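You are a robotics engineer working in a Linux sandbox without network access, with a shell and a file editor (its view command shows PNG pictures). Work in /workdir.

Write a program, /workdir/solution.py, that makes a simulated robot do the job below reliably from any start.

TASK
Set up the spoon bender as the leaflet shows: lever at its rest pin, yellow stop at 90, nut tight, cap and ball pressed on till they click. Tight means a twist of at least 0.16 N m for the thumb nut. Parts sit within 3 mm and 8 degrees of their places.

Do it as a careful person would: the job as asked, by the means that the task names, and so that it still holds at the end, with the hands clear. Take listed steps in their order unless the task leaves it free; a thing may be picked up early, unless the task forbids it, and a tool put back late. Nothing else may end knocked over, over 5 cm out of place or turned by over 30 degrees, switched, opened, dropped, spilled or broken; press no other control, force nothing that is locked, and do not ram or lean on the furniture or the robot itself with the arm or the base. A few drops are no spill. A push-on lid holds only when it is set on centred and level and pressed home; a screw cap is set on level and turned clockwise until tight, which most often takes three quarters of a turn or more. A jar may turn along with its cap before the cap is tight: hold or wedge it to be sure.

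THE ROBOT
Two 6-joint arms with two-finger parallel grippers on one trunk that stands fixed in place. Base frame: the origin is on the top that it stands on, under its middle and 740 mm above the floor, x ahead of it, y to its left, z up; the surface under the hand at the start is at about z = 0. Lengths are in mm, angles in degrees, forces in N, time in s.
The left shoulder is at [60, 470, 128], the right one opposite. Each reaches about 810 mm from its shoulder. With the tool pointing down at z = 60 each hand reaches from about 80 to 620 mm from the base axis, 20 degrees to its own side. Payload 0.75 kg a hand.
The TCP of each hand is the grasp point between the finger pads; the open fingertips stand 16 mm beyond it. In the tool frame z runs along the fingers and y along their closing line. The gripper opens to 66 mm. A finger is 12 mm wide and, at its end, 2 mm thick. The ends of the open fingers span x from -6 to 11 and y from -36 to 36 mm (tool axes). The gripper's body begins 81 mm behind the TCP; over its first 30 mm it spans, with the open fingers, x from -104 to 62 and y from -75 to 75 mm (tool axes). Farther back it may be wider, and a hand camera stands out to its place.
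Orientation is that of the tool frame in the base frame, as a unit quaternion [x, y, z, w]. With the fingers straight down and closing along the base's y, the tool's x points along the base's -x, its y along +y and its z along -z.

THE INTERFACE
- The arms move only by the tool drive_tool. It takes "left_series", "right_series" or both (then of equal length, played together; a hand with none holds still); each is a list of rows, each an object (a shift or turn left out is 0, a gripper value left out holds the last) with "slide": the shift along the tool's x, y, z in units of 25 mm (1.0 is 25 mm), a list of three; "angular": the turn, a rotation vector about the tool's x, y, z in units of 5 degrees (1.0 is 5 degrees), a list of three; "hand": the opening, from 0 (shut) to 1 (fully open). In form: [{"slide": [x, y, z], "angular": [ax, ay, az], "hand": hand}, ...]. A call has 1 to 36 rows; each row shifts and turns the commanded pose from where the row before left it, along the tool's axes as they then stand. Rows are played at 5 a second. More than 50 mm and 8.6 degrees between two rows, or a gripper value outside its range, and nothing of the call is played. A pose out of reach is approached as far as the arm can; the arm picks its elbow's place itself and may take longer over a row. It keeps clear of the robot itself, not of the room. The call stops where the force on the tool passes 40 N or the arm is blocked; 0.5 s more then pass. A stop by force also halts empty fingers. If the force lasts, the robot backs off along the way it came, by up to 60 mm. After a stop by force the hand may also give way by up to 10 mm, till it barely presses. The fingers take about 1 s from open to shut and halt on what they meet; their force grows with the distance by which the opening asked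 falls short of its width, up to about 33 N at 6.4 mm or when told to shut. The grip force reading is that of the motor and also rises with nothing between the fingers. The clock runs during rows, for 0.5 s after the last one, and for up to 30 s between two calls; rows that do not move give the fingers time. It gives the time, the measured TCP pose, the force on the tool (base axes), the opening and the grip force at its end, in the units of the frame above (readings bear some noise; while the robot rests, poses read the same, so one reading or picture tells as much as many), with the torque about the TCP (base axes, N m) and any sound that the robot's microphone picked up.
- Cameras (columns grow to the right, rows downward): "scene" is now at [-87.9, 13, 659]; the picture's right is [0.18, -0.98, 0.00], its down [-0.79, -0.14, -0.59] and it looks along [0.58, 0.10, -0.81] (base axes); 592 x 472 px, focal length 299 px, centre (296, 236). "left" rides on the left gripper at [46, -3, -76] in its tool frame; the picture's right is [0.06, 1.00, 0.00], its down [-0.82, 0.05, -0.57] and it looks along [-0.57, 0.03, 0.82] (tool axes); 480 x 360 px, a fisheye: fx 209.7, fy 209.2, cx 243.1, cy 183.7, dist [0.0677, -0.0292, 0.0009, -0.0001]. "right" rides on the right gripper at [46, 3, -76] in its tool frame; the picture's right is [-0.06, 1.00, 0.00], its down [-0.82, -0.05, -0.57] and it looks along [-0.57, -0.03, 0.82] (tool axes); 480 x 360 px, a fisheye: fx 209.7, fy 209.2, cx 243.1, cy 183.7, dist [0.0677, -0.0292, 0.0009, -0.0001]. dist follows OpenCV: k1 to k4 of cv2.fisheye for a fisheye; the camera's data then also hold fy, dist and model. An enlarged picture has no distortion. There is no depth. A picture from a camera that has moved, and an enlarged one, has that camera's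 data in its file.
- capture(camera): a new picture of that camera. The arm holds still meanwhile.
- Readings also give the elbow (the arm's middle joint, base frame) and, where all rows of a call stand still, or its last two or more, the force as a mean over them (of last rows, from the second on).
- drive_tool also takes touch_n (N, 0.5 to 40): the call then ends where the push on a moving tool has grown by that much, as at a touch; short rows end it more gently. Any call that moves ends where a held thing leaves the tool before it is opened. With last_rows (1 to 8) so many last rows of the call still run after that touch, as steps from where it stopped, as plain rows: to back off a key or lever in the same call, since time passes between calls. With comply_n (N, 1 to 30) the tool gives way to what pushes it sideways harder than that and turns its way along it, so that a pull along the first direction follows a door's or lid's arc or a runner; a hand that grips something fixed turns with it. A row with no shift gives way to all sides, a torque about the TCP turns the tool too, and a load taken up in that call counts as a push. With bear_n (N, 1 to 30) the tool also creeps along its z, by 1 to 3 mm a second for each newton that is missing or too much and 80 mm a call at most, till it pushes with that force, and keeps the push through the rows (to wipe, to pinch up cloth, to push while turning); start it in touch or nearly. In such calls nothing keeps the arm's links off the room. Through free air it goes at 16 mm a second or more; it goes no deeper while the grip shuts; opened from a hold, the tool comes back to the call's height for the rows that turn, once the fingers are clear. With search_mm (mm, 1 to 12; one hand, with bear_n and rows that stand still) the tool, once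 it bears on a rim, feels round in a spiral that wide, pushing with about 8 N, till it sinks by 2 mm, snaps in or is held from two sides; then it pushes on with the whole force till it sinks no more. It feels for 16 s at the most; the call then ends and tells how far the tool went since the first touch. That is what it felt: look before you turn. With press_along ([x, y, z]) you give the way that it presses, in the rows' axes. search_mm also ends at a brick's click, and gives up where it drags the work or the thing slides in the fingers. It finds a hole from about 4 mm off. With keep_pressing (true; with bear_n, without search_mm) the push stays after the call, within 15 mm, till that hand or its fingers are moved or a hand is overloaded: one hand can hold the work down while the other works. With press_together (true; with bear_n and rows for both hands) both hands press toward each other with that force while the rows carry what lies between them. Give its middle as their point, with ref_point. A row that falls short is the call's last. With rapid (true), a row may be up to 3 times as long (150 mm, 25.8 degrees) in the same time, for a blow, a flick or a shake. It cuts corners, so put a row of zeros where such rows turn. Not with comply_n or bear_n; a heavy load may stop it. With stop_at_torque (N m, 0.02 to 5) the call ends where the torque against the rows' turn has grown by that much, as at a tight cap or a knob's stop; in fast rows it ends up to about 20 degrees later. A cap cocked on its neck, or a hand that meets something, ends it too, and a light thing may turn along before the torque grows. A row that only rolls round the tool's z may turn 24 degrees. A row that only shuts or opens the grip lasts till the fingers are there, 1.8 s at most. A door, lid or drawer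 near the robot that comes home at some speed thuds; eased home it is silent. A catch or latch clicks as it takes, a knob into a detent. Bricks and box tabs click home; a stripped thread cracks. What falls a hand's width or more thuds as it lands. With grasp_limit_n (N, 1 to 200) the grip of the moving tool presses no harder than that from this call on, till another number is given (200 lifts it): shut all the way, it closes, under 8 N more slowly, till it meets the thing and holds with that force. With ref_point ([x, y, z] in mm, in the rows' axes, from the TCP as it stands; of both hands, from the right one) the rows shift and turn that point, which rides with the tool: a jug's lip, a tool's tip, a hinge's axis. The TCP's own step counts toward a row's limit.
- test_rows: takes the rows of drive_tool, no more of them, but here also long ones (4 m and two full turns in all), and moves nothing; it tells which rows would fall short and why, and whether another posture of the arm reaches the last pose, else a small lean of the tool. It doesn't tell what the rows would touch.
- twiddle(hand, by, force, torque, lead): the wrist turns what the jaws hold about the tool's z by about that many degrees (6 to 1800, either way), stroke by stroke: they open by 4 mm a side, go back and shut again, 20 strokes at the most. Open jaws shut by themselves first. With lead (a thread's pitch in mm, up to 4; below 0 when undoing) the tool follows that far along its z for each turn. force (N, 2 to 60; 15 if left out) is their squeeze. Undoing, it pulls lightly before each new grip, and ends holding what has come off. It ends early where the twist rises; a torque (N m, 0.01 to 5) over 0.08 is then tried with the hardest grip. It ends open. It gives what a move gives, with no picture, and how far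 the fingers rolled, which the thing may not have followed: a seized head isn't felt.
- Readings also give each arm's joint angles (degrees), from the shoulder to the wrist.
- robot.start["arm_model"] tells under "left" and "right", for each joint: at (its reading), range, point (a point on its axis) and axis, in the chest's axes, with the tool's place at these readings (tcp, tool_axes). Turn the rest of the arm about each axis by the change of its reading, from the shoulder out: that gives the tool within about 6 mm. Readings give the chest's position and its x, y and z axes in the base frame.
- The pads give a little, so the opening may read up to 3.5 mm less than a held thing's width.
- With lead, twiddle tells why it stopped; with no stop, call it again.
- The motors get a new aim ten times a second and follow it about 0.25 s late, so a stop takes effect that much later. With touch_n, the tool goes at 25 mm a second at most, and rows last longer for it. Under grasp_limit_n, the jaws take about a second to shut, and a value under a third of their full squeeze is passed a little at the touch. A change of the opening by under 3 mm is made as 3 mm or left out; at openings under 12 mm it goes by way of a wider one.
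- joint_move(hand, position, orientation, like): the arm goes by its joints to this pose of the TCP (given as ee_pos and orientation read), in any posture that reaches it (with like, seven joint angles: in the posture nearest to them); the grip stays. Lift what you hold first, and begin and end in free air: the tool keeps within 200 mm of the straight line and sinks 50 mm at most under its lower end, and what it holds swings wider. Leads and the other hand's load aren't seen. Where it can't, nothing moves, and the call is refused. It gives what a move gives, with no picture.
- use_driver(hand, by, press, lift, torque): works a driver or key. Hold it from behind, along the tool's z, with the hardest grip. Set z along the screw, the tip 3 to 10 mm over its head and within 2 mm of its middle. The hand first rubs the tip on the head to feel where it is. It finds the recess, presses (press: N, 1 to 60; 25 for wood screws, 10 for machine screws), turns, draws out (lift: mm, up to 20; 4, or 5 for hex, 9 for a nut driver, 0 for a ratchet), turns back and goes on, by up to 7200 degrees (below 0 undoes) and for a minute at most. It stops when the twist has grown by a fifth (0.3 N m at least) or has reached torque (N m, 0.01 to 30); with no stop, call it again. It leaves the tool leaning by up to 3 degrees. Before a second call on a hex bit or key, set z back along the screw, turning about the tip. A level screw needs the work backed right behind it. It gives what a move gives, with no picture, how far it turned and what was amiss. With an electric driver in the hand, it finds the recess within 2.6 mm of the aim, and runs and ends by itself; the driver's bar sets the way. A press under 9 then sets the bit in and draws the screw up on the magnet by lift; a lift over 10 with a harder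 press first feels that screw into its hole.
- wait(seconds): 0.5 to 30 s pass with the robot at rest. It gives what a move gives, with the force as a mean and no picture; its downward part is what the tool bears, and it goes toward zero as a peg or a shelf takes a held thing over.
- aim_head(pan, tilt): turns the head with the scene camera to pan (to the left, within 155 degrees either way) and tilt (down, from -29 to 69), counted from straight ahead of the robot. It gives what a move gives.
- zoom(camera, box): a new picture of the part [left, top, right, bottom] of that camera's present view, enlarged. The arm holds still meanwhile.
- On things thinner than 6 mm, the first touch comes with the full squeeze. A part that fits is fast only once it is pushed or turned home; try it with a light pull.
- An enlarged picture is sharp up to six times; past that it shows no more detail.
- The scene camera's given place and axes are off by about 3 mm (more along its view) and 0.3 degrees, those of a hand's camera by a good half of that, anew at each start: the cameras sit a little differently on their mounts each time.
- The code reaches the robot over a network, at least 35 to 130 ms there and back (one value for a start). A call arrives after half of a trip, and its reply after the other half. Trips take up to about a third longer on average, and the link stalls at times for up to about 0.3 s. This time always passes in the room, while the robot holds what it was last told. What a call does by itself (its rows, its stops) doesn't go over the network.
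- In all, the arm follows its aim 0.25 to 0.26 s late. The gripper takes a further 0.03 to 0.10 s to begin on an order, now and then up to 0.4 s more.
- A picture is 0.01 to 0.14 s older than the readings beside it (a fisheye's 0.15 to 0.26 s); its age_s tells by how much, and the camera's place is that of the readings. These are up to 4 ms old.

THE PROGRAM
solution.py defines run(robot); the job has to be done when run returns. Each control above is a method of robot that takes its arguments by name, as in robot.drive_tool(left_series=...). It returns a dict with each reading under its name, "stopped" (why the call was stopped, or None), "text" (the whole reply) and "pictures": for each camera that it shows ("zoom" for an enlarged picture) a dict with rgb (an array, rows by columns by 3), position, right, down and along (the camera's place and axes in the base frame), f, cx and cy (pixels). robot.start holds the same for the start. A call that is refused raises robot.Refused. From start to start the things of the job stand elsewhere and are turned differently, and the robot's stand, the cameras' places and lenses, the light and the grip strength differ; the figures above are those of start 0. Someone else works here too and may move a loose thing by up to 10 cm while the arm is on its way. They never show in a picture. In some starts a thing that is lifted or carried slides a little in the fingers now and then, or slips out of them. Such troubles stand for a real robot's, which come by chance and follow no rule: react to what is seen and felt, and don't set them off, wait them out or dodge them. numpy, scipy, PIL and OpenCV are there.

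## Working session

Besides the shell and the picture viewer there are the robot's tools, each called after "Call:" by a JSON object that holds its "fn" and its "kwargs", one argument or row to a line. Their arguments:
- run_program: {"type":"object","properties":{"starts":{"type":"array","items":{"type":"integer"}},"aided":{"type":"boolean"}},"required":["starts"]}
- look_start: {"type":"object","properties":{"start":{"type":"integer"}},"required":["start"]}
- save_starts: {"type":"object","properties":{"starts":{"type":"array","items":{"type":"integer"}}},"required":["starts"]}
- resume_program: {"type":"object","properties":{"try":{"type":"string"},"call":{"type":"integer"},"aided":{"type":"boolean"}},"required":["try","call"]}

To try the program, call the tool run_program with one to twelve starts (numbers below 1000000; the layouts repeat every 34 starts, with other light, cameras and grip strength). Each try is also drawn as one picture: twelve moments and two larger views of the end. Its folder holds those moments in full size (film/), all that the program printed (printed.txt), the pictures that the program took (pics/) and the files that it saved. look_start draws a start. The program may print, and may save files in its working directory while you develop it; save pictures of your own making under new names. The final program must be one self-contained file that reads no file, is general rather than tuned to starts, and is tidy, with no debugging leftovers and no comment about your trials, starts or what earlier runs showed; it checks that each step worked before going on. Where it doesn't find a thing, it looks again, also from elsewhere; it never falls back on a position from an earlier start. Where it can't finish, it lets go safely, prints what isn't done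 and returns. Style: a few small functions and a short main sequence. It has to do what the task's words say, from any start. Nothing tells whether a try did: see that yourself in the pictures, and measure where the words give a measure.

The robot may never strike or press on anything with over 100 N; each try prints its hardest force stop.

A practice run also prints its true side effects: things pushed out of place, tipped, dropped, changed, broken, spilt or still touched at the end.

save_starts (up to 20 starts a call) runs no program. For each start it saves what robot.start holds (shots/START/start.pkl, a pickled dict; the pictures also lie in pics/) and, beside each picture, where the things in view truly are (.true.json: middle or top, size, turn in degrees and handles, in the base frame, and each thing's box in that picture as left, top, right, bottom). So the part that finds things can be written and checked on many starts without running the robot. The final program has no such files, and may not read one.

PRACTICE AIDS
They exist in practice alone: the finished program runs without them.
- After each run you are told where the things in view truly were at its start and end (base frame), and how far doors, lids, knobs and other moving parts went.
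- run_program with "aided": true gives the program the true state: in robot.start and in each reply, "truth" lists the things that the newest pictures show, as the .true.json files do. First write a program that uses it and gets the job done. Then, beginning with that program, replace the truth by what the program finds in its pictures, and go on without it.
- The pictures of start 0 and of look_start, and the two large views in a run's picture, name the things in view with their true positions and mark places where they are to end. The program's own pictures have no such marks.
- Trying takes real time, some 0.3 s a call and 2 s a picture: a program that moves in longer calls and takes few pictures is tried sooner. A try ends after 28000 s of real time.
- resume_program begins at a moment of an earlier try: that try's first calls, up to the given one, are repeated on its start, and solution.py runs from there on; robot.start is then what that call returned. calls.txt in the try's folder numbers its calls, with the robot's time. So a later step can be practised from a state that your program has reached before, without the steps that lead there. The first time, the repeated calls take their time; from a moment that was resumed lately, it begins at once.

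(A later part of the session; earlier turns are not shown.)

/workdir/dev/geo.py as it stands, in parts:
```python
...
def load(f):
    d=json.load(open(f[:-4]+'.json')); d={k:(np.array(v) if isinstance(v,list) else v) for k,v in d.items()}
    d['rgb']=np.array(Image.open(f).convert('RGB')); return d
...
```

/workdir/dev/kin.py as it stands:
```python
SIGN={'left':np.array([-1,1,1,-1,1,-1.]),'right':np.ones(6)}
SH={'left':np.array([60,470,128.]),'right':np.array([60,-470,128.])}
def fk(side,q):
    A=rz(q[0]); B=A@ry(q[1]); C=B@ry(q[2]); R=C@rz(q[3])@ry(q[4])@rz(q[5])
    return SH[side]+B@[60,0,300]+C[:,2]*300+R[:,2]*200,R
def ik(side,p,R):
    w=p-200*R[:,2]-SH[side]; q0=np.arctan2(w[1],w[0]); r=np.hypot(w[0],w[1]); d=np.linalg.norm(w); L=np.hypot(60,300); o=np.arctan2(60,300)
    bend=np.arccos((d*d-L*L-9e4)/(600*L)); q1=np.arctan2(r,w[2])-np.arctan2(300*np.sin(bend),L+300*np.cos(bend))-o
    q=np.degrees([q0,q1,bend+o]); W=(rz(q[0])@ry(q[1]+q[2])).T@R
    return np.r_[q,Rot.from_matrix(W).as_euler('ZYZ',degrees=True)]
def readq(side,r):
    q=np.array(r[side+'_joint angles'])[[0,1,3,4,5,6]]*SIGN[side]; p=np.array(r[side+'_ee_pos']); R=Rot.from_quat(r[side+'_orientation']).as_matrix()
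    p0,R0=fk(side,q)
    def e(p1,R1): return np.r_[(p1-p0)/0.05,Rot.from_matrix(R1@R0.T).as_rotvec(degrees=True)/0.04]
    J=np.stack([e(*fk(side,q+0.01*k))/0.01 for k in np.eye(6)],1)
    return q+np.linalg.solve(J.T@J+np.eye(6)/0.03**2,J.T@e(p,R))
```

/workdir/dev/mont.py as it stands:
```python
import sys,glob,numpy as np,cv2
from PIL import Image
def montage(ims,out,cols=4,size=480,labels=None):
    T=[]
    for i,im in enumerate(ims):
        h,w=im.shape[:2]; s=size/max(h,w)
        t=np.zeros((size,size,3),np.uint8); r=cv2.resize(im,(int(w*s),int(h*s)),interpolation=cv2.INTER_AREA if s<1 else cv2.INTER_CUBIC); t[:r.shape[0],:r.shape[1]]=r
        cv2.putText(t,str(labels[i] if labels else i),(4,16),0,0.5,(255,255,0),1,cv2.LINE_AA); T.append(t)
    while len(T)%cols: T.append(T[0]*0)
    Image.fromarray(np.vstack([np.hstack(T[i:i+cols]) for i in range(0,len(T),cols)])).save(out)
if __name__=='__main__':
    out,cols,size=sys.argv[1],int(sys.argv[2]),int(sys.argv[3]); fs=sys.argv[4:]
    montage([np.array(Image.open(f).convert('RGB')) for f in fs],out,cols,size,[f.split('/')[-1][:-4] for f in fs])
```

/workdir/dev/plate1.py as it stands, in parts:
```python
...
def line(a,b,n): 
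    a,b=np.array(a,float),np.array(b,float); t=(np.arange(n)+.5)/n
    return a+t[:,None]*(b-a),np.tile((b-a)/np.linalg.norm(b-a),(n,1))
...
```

Call:
{"fn": "run_program", "kwargs": {
  "starts": [1,4],
  "aided": true
}}

```text
start 1: the program ran to its end; ended at 154 s after 177 calls; force stops 0; side effects: none; picture: runs/007_start1/film.png
truly, at the start (base frame, mm): spacer ring middle [182.0, 179.0, 4.0], turned 57.0 degrees; bending lever middle [344.0, 2.0, 22.0], turned 5.0 degrees; forming die middle [389.0, 391.0, 12.0], turned -175.0 degrees; roller middle [239.0, 410.0, 12.0], turned 82.0 degrees; tall stop middle [577.0, -72.0, 33.0], turned -97.0 degrees; angle stop middle [338.0, -98.0, 21.0], turned 88.0 degrees; thumb nut middle [245.0, 494.0, 12.0], turned 178.0 degrees; push cap middle [145.0, -58.0, 8.0], turned 172.0 degrees; ball handle middle [179.0, 81.0, 15.0], turned 116.0 degrees; leaflet middle [624.0, -490.0, 133.0], turned -90.0 degrees; long tube middle [380.0, -290.0, 10.0], turned 0.0 degrees; clamp bar middle [370.0, -690.0, 6.0], turned -90.0 degrees; long tube middle [400.0, -230.0, 10.0], turned 0.0 degrees; locating stop middle [442.0, -757.0, 29.0], turned -90.0 degrees; locating stop middle [498.0, -757.0, 29.0], turned -90.0 degrees; short tube middle [360.0, -170.0, 10.0], turned 0.0 degrees
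truly, at the end (base frame, mm): spacer ring middle [182.0, 179.0, 4.0], turned 57.0 degrees; bending lever middle [344.0, 2.0, 22.0], turned 5.0 degrees; forming die middle [389.0, 391.0, 12.0], turned -175.0 degrees; roller middle [239.0, 410.0, 12.0], turned 82.0 degrees; tall stop middle [577.0, -72.0, 33.0], turned -97.0 degrees; angle stop middle [338.0, -98.0, 21.0], turned 88.0 degrees; thumb nut middle [245.0, 494.0, 12.0], turned 178.0 degrees; push cap middle [145.0, -58.0, 8.0], turned 172.0 degrees; ball handle middle [179.0, 81.0, 15.0], turned 116.0 degrees; long tube middle [380.0, -290.0, 10.0], turned 0.0 degrees; long tube middle [400.0, -230.0, 10.0], turned 0.0 degrees; short tube middle [360.0, -170.0, 10.0], turned 0.0 degrees; leaflet middle [624.0, -490.0, 133.0], turned -90.0 degrees; leaflet middle [609.0, 208.0, 133.0], turned -88.0 degrees; short tube middle [480.0, -170.0, 10.0], turned 0.0 degrees; clamp bar middle [370.0, -690.0, 6.0], turned -90.0 degrees

start 4: the program ran to its end; ended at 132 s after 165 calls; force stops 0; side effects: none; picture: runs/007_start4/film.png
truly, at the start (base frame, mm): spacer ring middle [275.0, 429.0, 4.0], turned 99.0 degrees; bending lever middle [283.0, 52.0, 22.0], turned -11.0 degrees; forming die middle [207.0, 194.0, 12.0], turned 159.0 degrees; roller middle [353.0, 389.0, 12.0], turned 21.0 degrees; tall stop middle [539.0, -31.0, 29.0], turned -87.0 degrees; angle stop middle [521.0, 55.0, 21.0], turned -59.0 degrees; thumb nut middle [474.0, 351.0, 12.0], turned -135.0 degrees; push cap middle [181.0, -19.0, 8.0], turned 44.0 degrees; ball handle middle [370.0, -60.0, 15.0], turned -116.0 degrees; leaflet middle [624.0, -440.0, 133.0], turned -90.0 degrees; clamp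 bar middle [370.0, -640.0, 6.0], turned -90.0 degrees; leaflet middle [616.0, 330.0, 133.0], turned -92.0 degrees; locating stop middle [442.0, -707.0, 29.0], turned -90.0 degrees; long tube middle [380.0, -240.0, 10.0], turned 0.0 degrees; square stop rack middle [470.0, -735.0, 12.0], turned -90.0 degrees; locating stop middle [442.0, -763.0, 29.0], turned -90.0 degrees
truly, at the end (base frame, mm): spacer ring middle [275.0, 429.0, 4.0], turned 99.0 degrees; bending lever middle [283.0, 52.0, 22.0], turned -11.0 degrees; forming die middle [207.0, 194.0, 12.0], turned 159.0 degrees; roller middle [353.0, 389.0, 12.0], turned 21.0 degrees; tall stop middle [539.0, -31.0, 29.0], turned -87.0 degrees; angle stop middle [521.0, 55.0, 21.0], turned -59.0 degrees; thumb nut middle [474.0, 351.0, 12.0], turned -135.0 degrees; push cap middle [181.0, -19.0, 8.0], turned 44.0 degrees; ball handle middle [370.0, -60.0, 15.0], turned -116.0 degrees; short tube middle [360.0, -120.0, 10.0], turned 0.0 degrees; long tube middle [400.0, -180.0, 10.0], turned 0.0 degrees; short stop rack middle [460.0, -40.0, 10.0], turned -90.0 degrees; long tube middle [380.0, -240.0, 10.0], turned 0.0 degrees; short tube middle [480.0, -120.0, 10.0], turned 0.0 degrees; clamp bar middle [370.0, -640.0, 6.0], turned -90.0 degrees; leaflet middle [624.0, -440.0, 133.0], turned -90.0 degrees
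```

```bash
cd /workdir; python3 -c "import matplotlib" ; python3 - <<'EOF'
import pickle,numpy as np,cv2
from PIL import Image
np.set_printoptions(suppress=True,linewidth=200,precision=2)
im=np.full((4*220,6*260,3),255,np.uint8)
for a,run in enumerate(('007_start1','007_start4')):
    L=pickle.load(open(f'runs/{run}/log.pkl','rb')); n=len(L)//2
    for b in range(2):
        l=L[b*n:(b+1)*n]; C=np.array([x[0] for x in l]); Q=np.array([x[1] for x in l]); q0=C[0]
        for j in range(6):
            ox,oy=j*260+130,(2*a+b)*220+110
            cv2.line(im,(ox-100,oy+100),(ox+100,oy-100),(200,200,200),1)
            for i in range(n):
                cv2.circle(im,(int(ox+50*(C[i,j]-q0[j])),int(oy-50*(Q[i,j]-q0[j]))),2,(255,0,0) if i<n-40 else (0,0,255),-1)
        d=np.diff(Q,axis=0); e=(C-Q)[1:]
        print(run,q0,'\n up',np.array([[np.mean(e[d[:,j]>0.12,j]),np.std(e[d[:,j]>0.12,j])] for j in range(6)]).T,'\n dn',np.array([[np.mean(e[d[:,j]<-0.12,j]),np.std(e[d[:,j]<-0.12,j])] for j in range(6)]).T)
Image.fromarray(im).save('view/m2.png')
EOF
python3 dev/mont.py view/m.png 4 480 runs/007_start1/pics/*zoom.png
```

```text
007_start1 [-48.12   8.2   98.53   0.    73.27 -18.12] 
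 up [[ 0.18 -0.4  -0.06  0.17  0.08  0.21]
 [ 0.11  0.16  0.27  0.13  0.2   0.18]] 
 dn [[-0.21 -1.49 -1.03 -0.13 -0.12 -0.37]
 [ 0.11  0.16  0.27  0.13  0.2   0.23]]
007_start1 [-69.19  38.93  53.68  -0.    87.39 -39.19] 
 up [[ 0.2  -0.71 -0.14  0.18 -0.07  0.27]
 [ 0.09  0.31  0.32  0.14  0.28  0.13]] 
 dn [[-0.21 -2.12 -0.81 -0.1  -0.12 -0.26]
 [ 0.12  0.14  0.27  0.13  0.22  0.15]]
007_start4 [-48.12   8.2   98.53   0.    73.27 -18.12] 
 up [[ 0.31 -0.33 -0.05  0.07 -0.01  0.2 ]
 [ 0.08  0.07  0.15  0.13  0.13  0.15]] 
 dn [[-0.32 -1.49 -0.92 -0.12 -0.21 -0.23]
 [ 0.07  0.1   0.17  0.14  0.15  0.14]]
007_start4 [-69.19  38.93  53.68  -0.    87.39 -39.19] 
 up [[ 0.29 -0.59 -0.15  0.08 -0.01  0.16]
 [ 0.08  0.19  0.3   0.12  0.27  0.15]] 
 dn [[-0.3  -2.14 -0.91 -0.14 -0.13 -0.24]
 [ 0.09  0.18  0.32  0.11  0.22  0.16]]Traceback (most recent call last):
  File "<string>", line 1, in <module>
    import matplotlib
ModuleNotFoundError: No module named 'matplotlib'
```

View /workdir/view/m2.png

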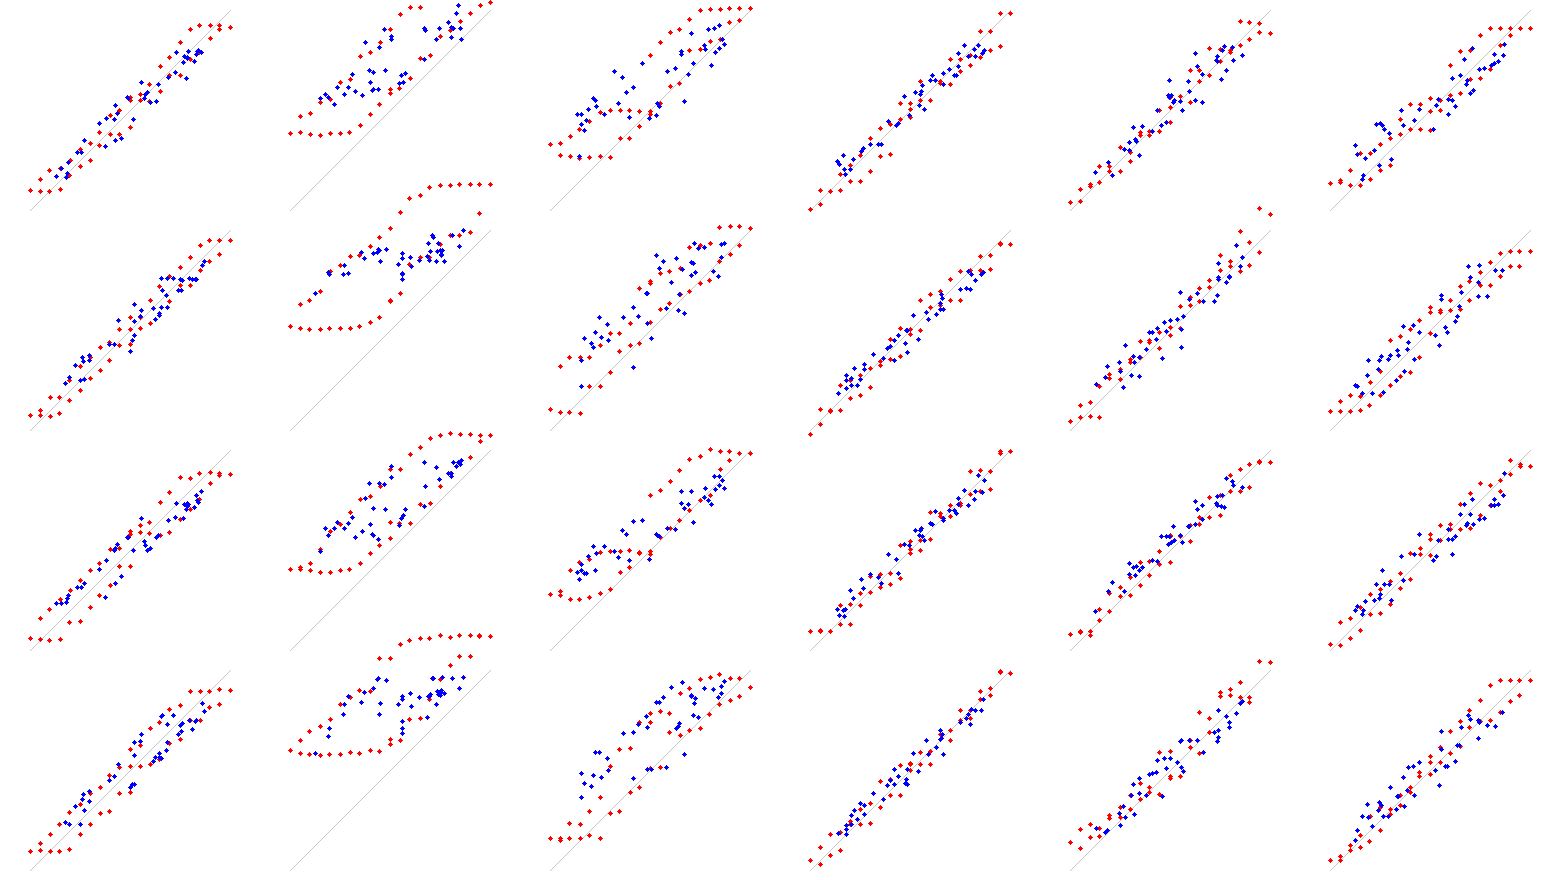

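View /workdir/view/m.png

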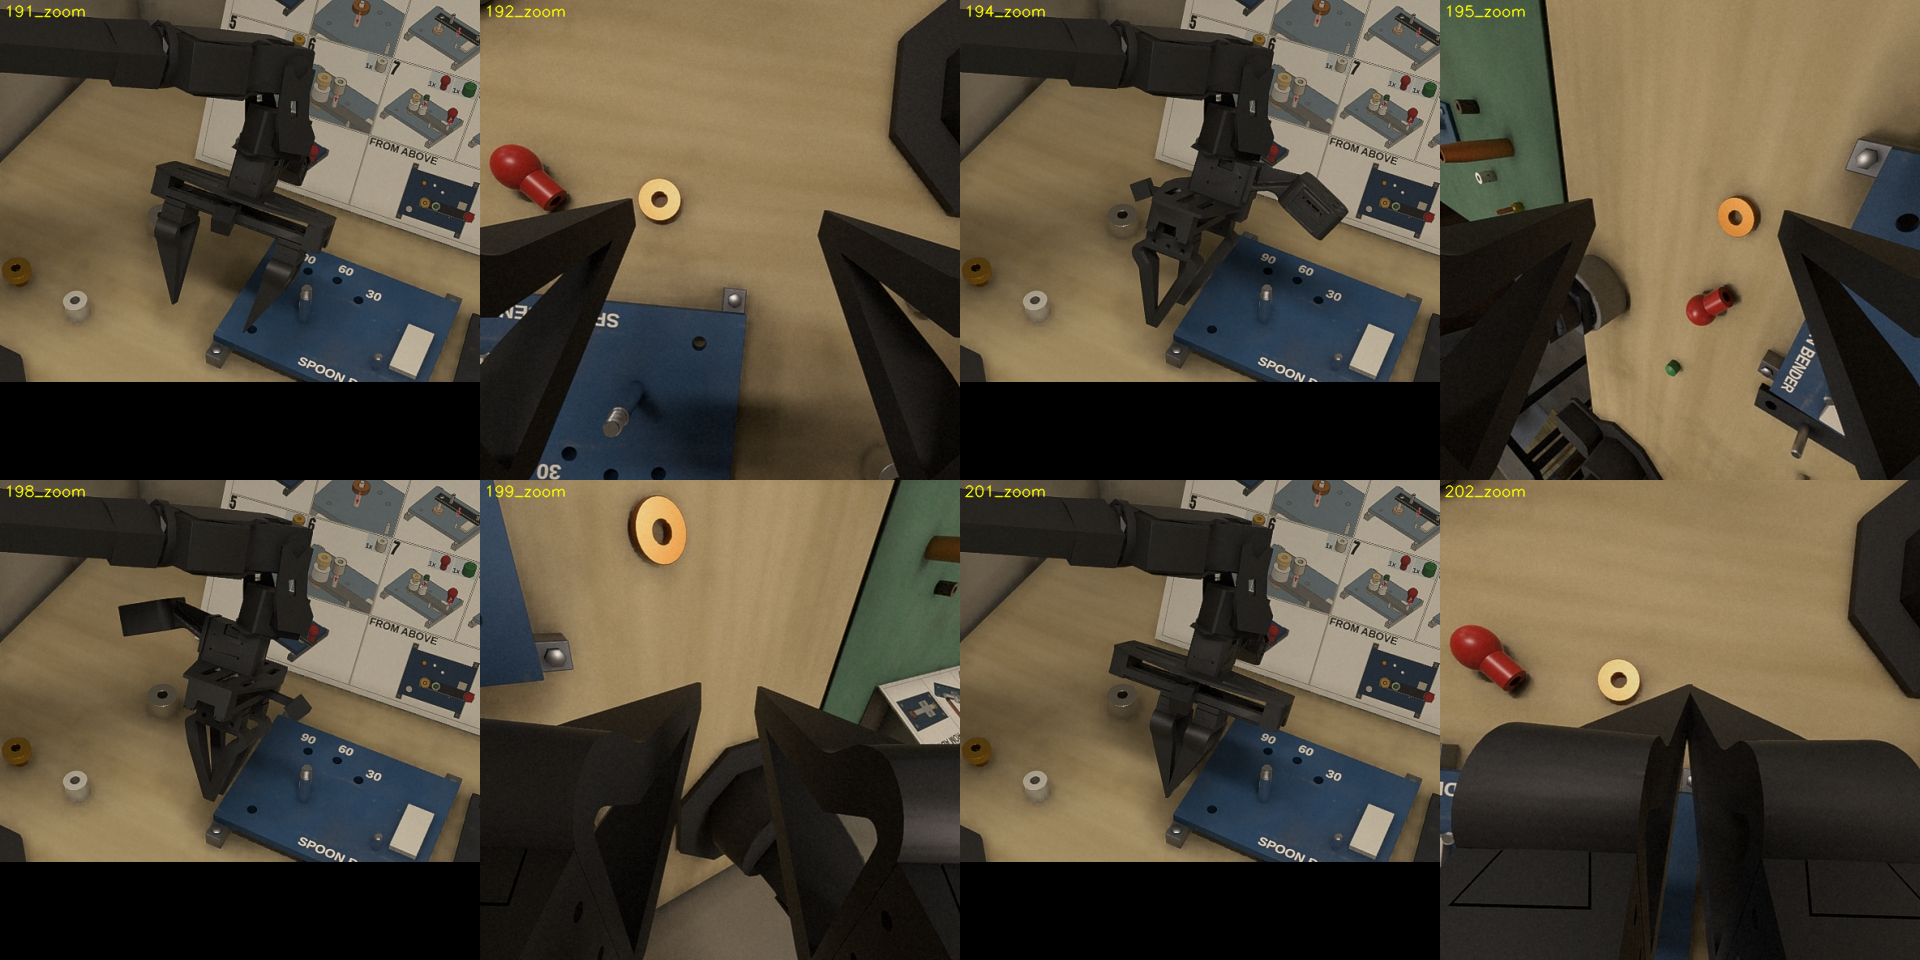

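```bash
cd /workdir; cat > dev/fr.py <<'EOF'
exec(open('dev/base.py').read()); exec(open('dev/kin.py').read())
np.set_printoptions(suppress=True,linewidth=200,precision=2)
def jac(q):
    p0,R0=fk('left',q); return np.stack([np.r_[(p-p0)/1000,Rot.from_matrix(R@R0.T).as_rotvec()]/np.radians(.01) for p,R in (fk('left',q+.01*k) for k in np.eye(6))],1)
L=pickle.load(open('runs/007_start4/log.pkl','rb')); q0=L[0][0]
for c,q,F,T,p in L[:56]:
    print('%5.2f'%(c[0]-q0[0]),np.array2string(q-c,formatter={'float':lambda x:'%5.2f'%x}),np.array2string(jac(q).T@np.r_[F,T],formatter={'float':lambda x:'%5.2f'%x}),np.round(np.array(p)-fk('left',c)[0],1))
EOF
python3 dev/fr.py
```

```text
 0.00 [ 0.37  0.54 -0.10 -0.06  0.26  0.21] [ 0.09 -1.01 -0.92  0.11 -0.09  0.09] [ 1.4  1.9 -3.2]
 0.20 [ 0.15  0.34  0.13 -0.21  0.07 -0.00] [ 0.12 -0.59 -0.51  0.02  0.01 -0.03] [-0.4  1.  -2.9]
 0.40 [-0.06  0.14  0.40 -0.18 -0.22  0.01] [ 0.34 -0.82 -0.61  0.06  0.06 -0.06] [-1.6  0.2 -2.9]
 0.60 [-0.30  0.32  0.57  0.08  0.06 -0.20] [-0.17 -0.14  0.51 -0.09  0.43  0.02] [-3.4  1.1 -4.9]
 0.80 [-0.45  0.12  0.76 -0.12 -0.15 -0.38] [-0.18  0.01  0.94 -0.15  0.68 -0.04] [-4.8  0.1 -4.6]
 1.00 [-0.40  0.28  0.94 -0.11 -0.31 -0.32] [-0.27  0.26  1.42 -0.17  0.79 -0.01] [-4.8  0.7 -6.5]
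 1.20 [-0.39  0.33  1.01 -0.08 -0.02 -0.30] [-0.27  0.51  2.23 -0.23  1.25 -0.05] [-5.6  1.7 -7.2]
 1.40 [-0.39  0.32  1.16 -0.23 -0.24 -0.24] [-0.13  0.26  1.67 -0.18  1.04 -0.06] [-6.   1.4 -7.8]
 1.60 [-0.27  0.25  1.19 -0.38 -0.35 -0.09] [-0.24  0.30  1.91 -0.26  1.12 -0.11] [-5.6  1.4 -7.6]
 1.80 [-0.32  0.37  0.98  0.14 -0.03 -0.10] [-0.00  0.65  1.83 -0.06  0.86  0.01] [-4.6  2.4 -7.2]
 2.00 [-0.49  0.29  1.11 -0.04 -0.24 -0.33] [-0.28  0.37  1.84 -0.26  1.03 -0.05] [-5.8  1.1 -7.4]
 1.80 [-0.27  0.50  0.89  0.17 -0.04 -0.12] [-0.07  0.21  1.15 -0.10  0.65  0.00] [-4.   2.3 -7.6]
 1.60 [-0.05  0.72  0.61 -0.03  0.11  0.19] [-0.18 -0.25  0.41 -0.09  0.48 -0.05] [-2.8  2.3 -7.8]
 1.40 [ 0.13  0.91  0.41  0.19  0.22 -0.01] [ 0.18  0.35  0.41  0.16  0.17  0.06] [-0.9  3.2 -8.1]
 1.20 [ 0.23  1.12  0.25  0.38  0.30  0.10] [ 0.06 -0.21 -0.40  0.12 -0.08  0.06] [ 0.4  3.8 -8.8]
 1.00 [ 0.45  1.29  0.13 -0.07  0.10  0.33] [ 0.03 -0.38 -1.72  0.13 -0.92  0.09] [ 1.3  2.9 -9.4]
 0.80 [ 0.34  1.43  0.01  0.09  0.25  0.33] [ 0.50  0.06 -1.40  0.33 -1.02  0.05] [ 1.2  2.6 -9.8]
 0.60 [ 0.35  1.45  0.15  0.13 -0.10  0.31] [ 0.03 -0.07 -1.90  0.12 -1.23  0.05] [  1.7   2.4 -10.6]
 0.40 [ 0.16  1.52  0.04  0.34  0.09  0.11] [-0.03  0.12 -1.22  0.09 -0.90  0.04] [  1.2   2.  -10.5]
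 0.20 [ 0.29  1.41  0.14 -0.01  0.09  0.30] [ 0.19 -0.18 -2.12  0.13 -1.32  0.01] [  0.6   2.2 -10.2]
 0.00 [ 0.31  1.60 -0.03  0.17  0.29  0.30] [ 0.23  0.10 -1.47  0.24 -1.08  0.09] [  1.3   2.5 -10.7]
-0.20 [ 0.24  1.47  0.04  0.29  0.16  0.23] [ 0.04  0.01 -1.75  0.11 -1.17  0.06] [  1.3   2.4 -10.2]
-0.40 [ 0.41  1.47  0.03 -0.07  0.17  0.33] [-0.09  0.10 -1.73 -0.00 -1.20  0.04] [  1.3   2.3 -10.1]
-0.60 [ 0.33  1.60 -0.01  0.11  0.34  0.13] [ 0.51 -0.15 -1.81  0.24 -1.13  0.05] [  1.2   2.6 -10.8]
-0.80 [ 0.38  1.55 -0.01  0.26  0.24  0.18] [ 0.32 -0.17 -2.04  0.24 -1.27  0.04] [  2.    2.9 -10.4]
-1.00 [ 0.40  1.52 -0.01 -0.11  0.26  0.20] [-0.26  0.00 -1.66 -0.07 -1.12  0.02] [  1.1   2.2 -10.2]
-1.20 [ 0.39  1.58 -0.10  0.11  0.33  0.30] [ 0.06  0.26 -1.25  0.10 -0.98  0.06] [  1.9   2.5 -10.2]
-1.40 [ 0.41  1.41  0.22  0.29 -0.00  0.25] [ 0.32 -0.19 -1.85  0.23 -1.12  0.06] [  2.1   3.3 -10.6]
-1.60 [ 0.41  1.33  0.19 -0.03 -0.02  0.23] [ 0.16 -0.24 -1.60  0.12 -0.93  0.06] [ 1.4  2.4 -9.9]
-1.80 [ 0.44  1.45  0.14  0.19  0.17  0.34] [ 0.11 -0.21 -1.85  0.15 -1.09  0.10] [  1.9   3.3 -10.5]
-2.00 [ 0.22  1.61 -0.07  0.36  0.32  0.10] [ 0.03  0.62 -0.92  0.10 -0.96  0.07] [  1.5   2.3 -10.5]
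-1.80 [ 0.02  1.41  0.13  0.16  0.14 -0.10] [ 0.06 -0.29 -1.48  0.02 -0.84 -0.00] [ -0.3   1.3 -10.2]
-1.60 [-0.20  1.18  0.37 -0.03 -0.10 -0.17] [-0.39  0.08 -1.58 -0.19 -1.07 -0.02] [-2.2  0.3 -9.8]
-1.40 [-0.39  0.95  0.58 -0.09  0.21 -0.21] [-0.09  0.32  0.59 -0.07  0.18 -0.01] [-4.7  0.9 -9.2]
-1.20 [-0.25  0.75  0.81 -0.28 -0.04 -0.10] [-0.40  0.14  0.40 -0.28  0.19 -0.07] [-4.6  1.4 -9.1]
-1.00 [-0.43  0.58  0.88  0.13  0.07 -0.27] [-0.46  0.55  1.52 -0.28  0.73 -0.05] [-5.   2.  -8.3]
-0.80 [-0.34  0.41  1.01 -0.05 -0.12 -0.28] [-0.19  0.59  1.80 -0.13  0.93 -0.04] [-5.   2.  -7.8]
-0.60 [-0.32  0.34  0.98 -0.16 -0.12 -0.18] [-0.09  0.40  2.08 -0.13  1.19 -0.09] [-5.   1.7 -7.2]
-0.40 [-0.31  0.33  0.97 -0.29 -0.11 -0.18] [-0.27  0.40  1.75 -0.18  0.93 -0.06] [-5.4  1.4 -7. ]
-0.20 [-0.12  0.30  0.98 -0.38 -0.09  0.10] [-0.19  0.28  1.60 -0.13  0.89 -0.04] [-4.7  2.1 -6.9]
 0.00 [-0.34  0.23  1.09  0.01 -0.26 -0.12] [ 0.11  0.28  1.81 -0.04  1.06 -0.05] [-4.8  2.  -7. ]
 0.41 [-0.39  0.94  0.97  0.25 -0.02 -0.34] [-0.21  0.98  1.43 -0.07  0.47 -0.07] [ -4.5   2.2 -11.3]
 0.32 [-0.23  0.19  0.17 -0.14 -0.06  0.27] [ 0.02 -0.87 -0.82  0.02 -0.07  0.05] [-2.  -0.8 -2.1]
 1.07 [-0.45  1.38  0.14  0.38 -0.24 -0.26] [-0.24 -0.16 -1.90 -0.12 -1.29 -0.02] [-1.2 -1.3 -9.9]
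-0.60 [ 0.22  0.45  0.82  0.15  0.45 -0.53] [-0.15  0.23  1.61 -0.02  1.08 -0.04] [-2.2  5.5 -7.2]
 0.35 [-0.35  0.66 -0.27 -0.29  0.25 -0.25] [ 0.01 -0.85 -0.99 -0.08 -0.31 -0.07] [-2.2 -2.5 -3.1]
 0.57 [-0.27  0.63  0.68 -0.08  0.39  0.44] [-0.13  0.39  1.77  0.01  0.98  0.04] [-4.7  2.  -7.7]
-0.04 [ 0.30  0.36 -0.08  0.34  0.07 -0.07] [ 0.25 -0.75 -0.51  0.20  0.08  0.07] [ 2.4  2.1 -2. ]
 0.28 [-0.11  1.53  0.90 -0.28  0.33  0.04] [-0.13  1.20  1.05 -0.18  0.20 -0.10] [ -5.1   3.2 -15. ]
-1.25 [ 0.28  0.41 -0.30  0.29  0.30  0.12] [-0.17 -0.71 -0.57 -0.02 -0.07  0.07] [ 2.4  1.6 -1.2]
-0.49 [-0.46  1.59  0.73 -0.10  0.54  0.06] [-0.02  1.14  1.20 -0.05  0.29  0.02] [ -6.2   1.9 -14.6]
-0.29 [-0.39  1.33  1.09  0.04  0.19 -0.24] [-0.47  1.08  0.80 -0.21  0.09 -0.03] [ -5.9   2.7 -14.8]
-0.90 [ 0.24  0.34  0.20  0.38  0.08 -0.26] [ 0.42 -0.08  0.45  0.19  0.27 -0.06] [ 1.3  3.  -3.2]
-0.18 [-0.36  0.38 -0.18 -0.26  0.12  0.05] [ 0.00 -0.82 -0.84 -0.14 -0.22 -0.12] [-2.2 -2.5 -1.7]
 1.35 [-0.36  1.44  0.13  0.10  0.10  0.15] [-0.06 -0.11 -1.88 -0.05 -1.18  0.01] [ -2.4  -0.5 -10.3]
-0.26 [ 0.37  0.57  0.30 -0.28  0.50  0.23] [ 0.14 -0.16  0.45 -0.00  0.50 -0.01] [-1.1  3.6 -5.3]
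```

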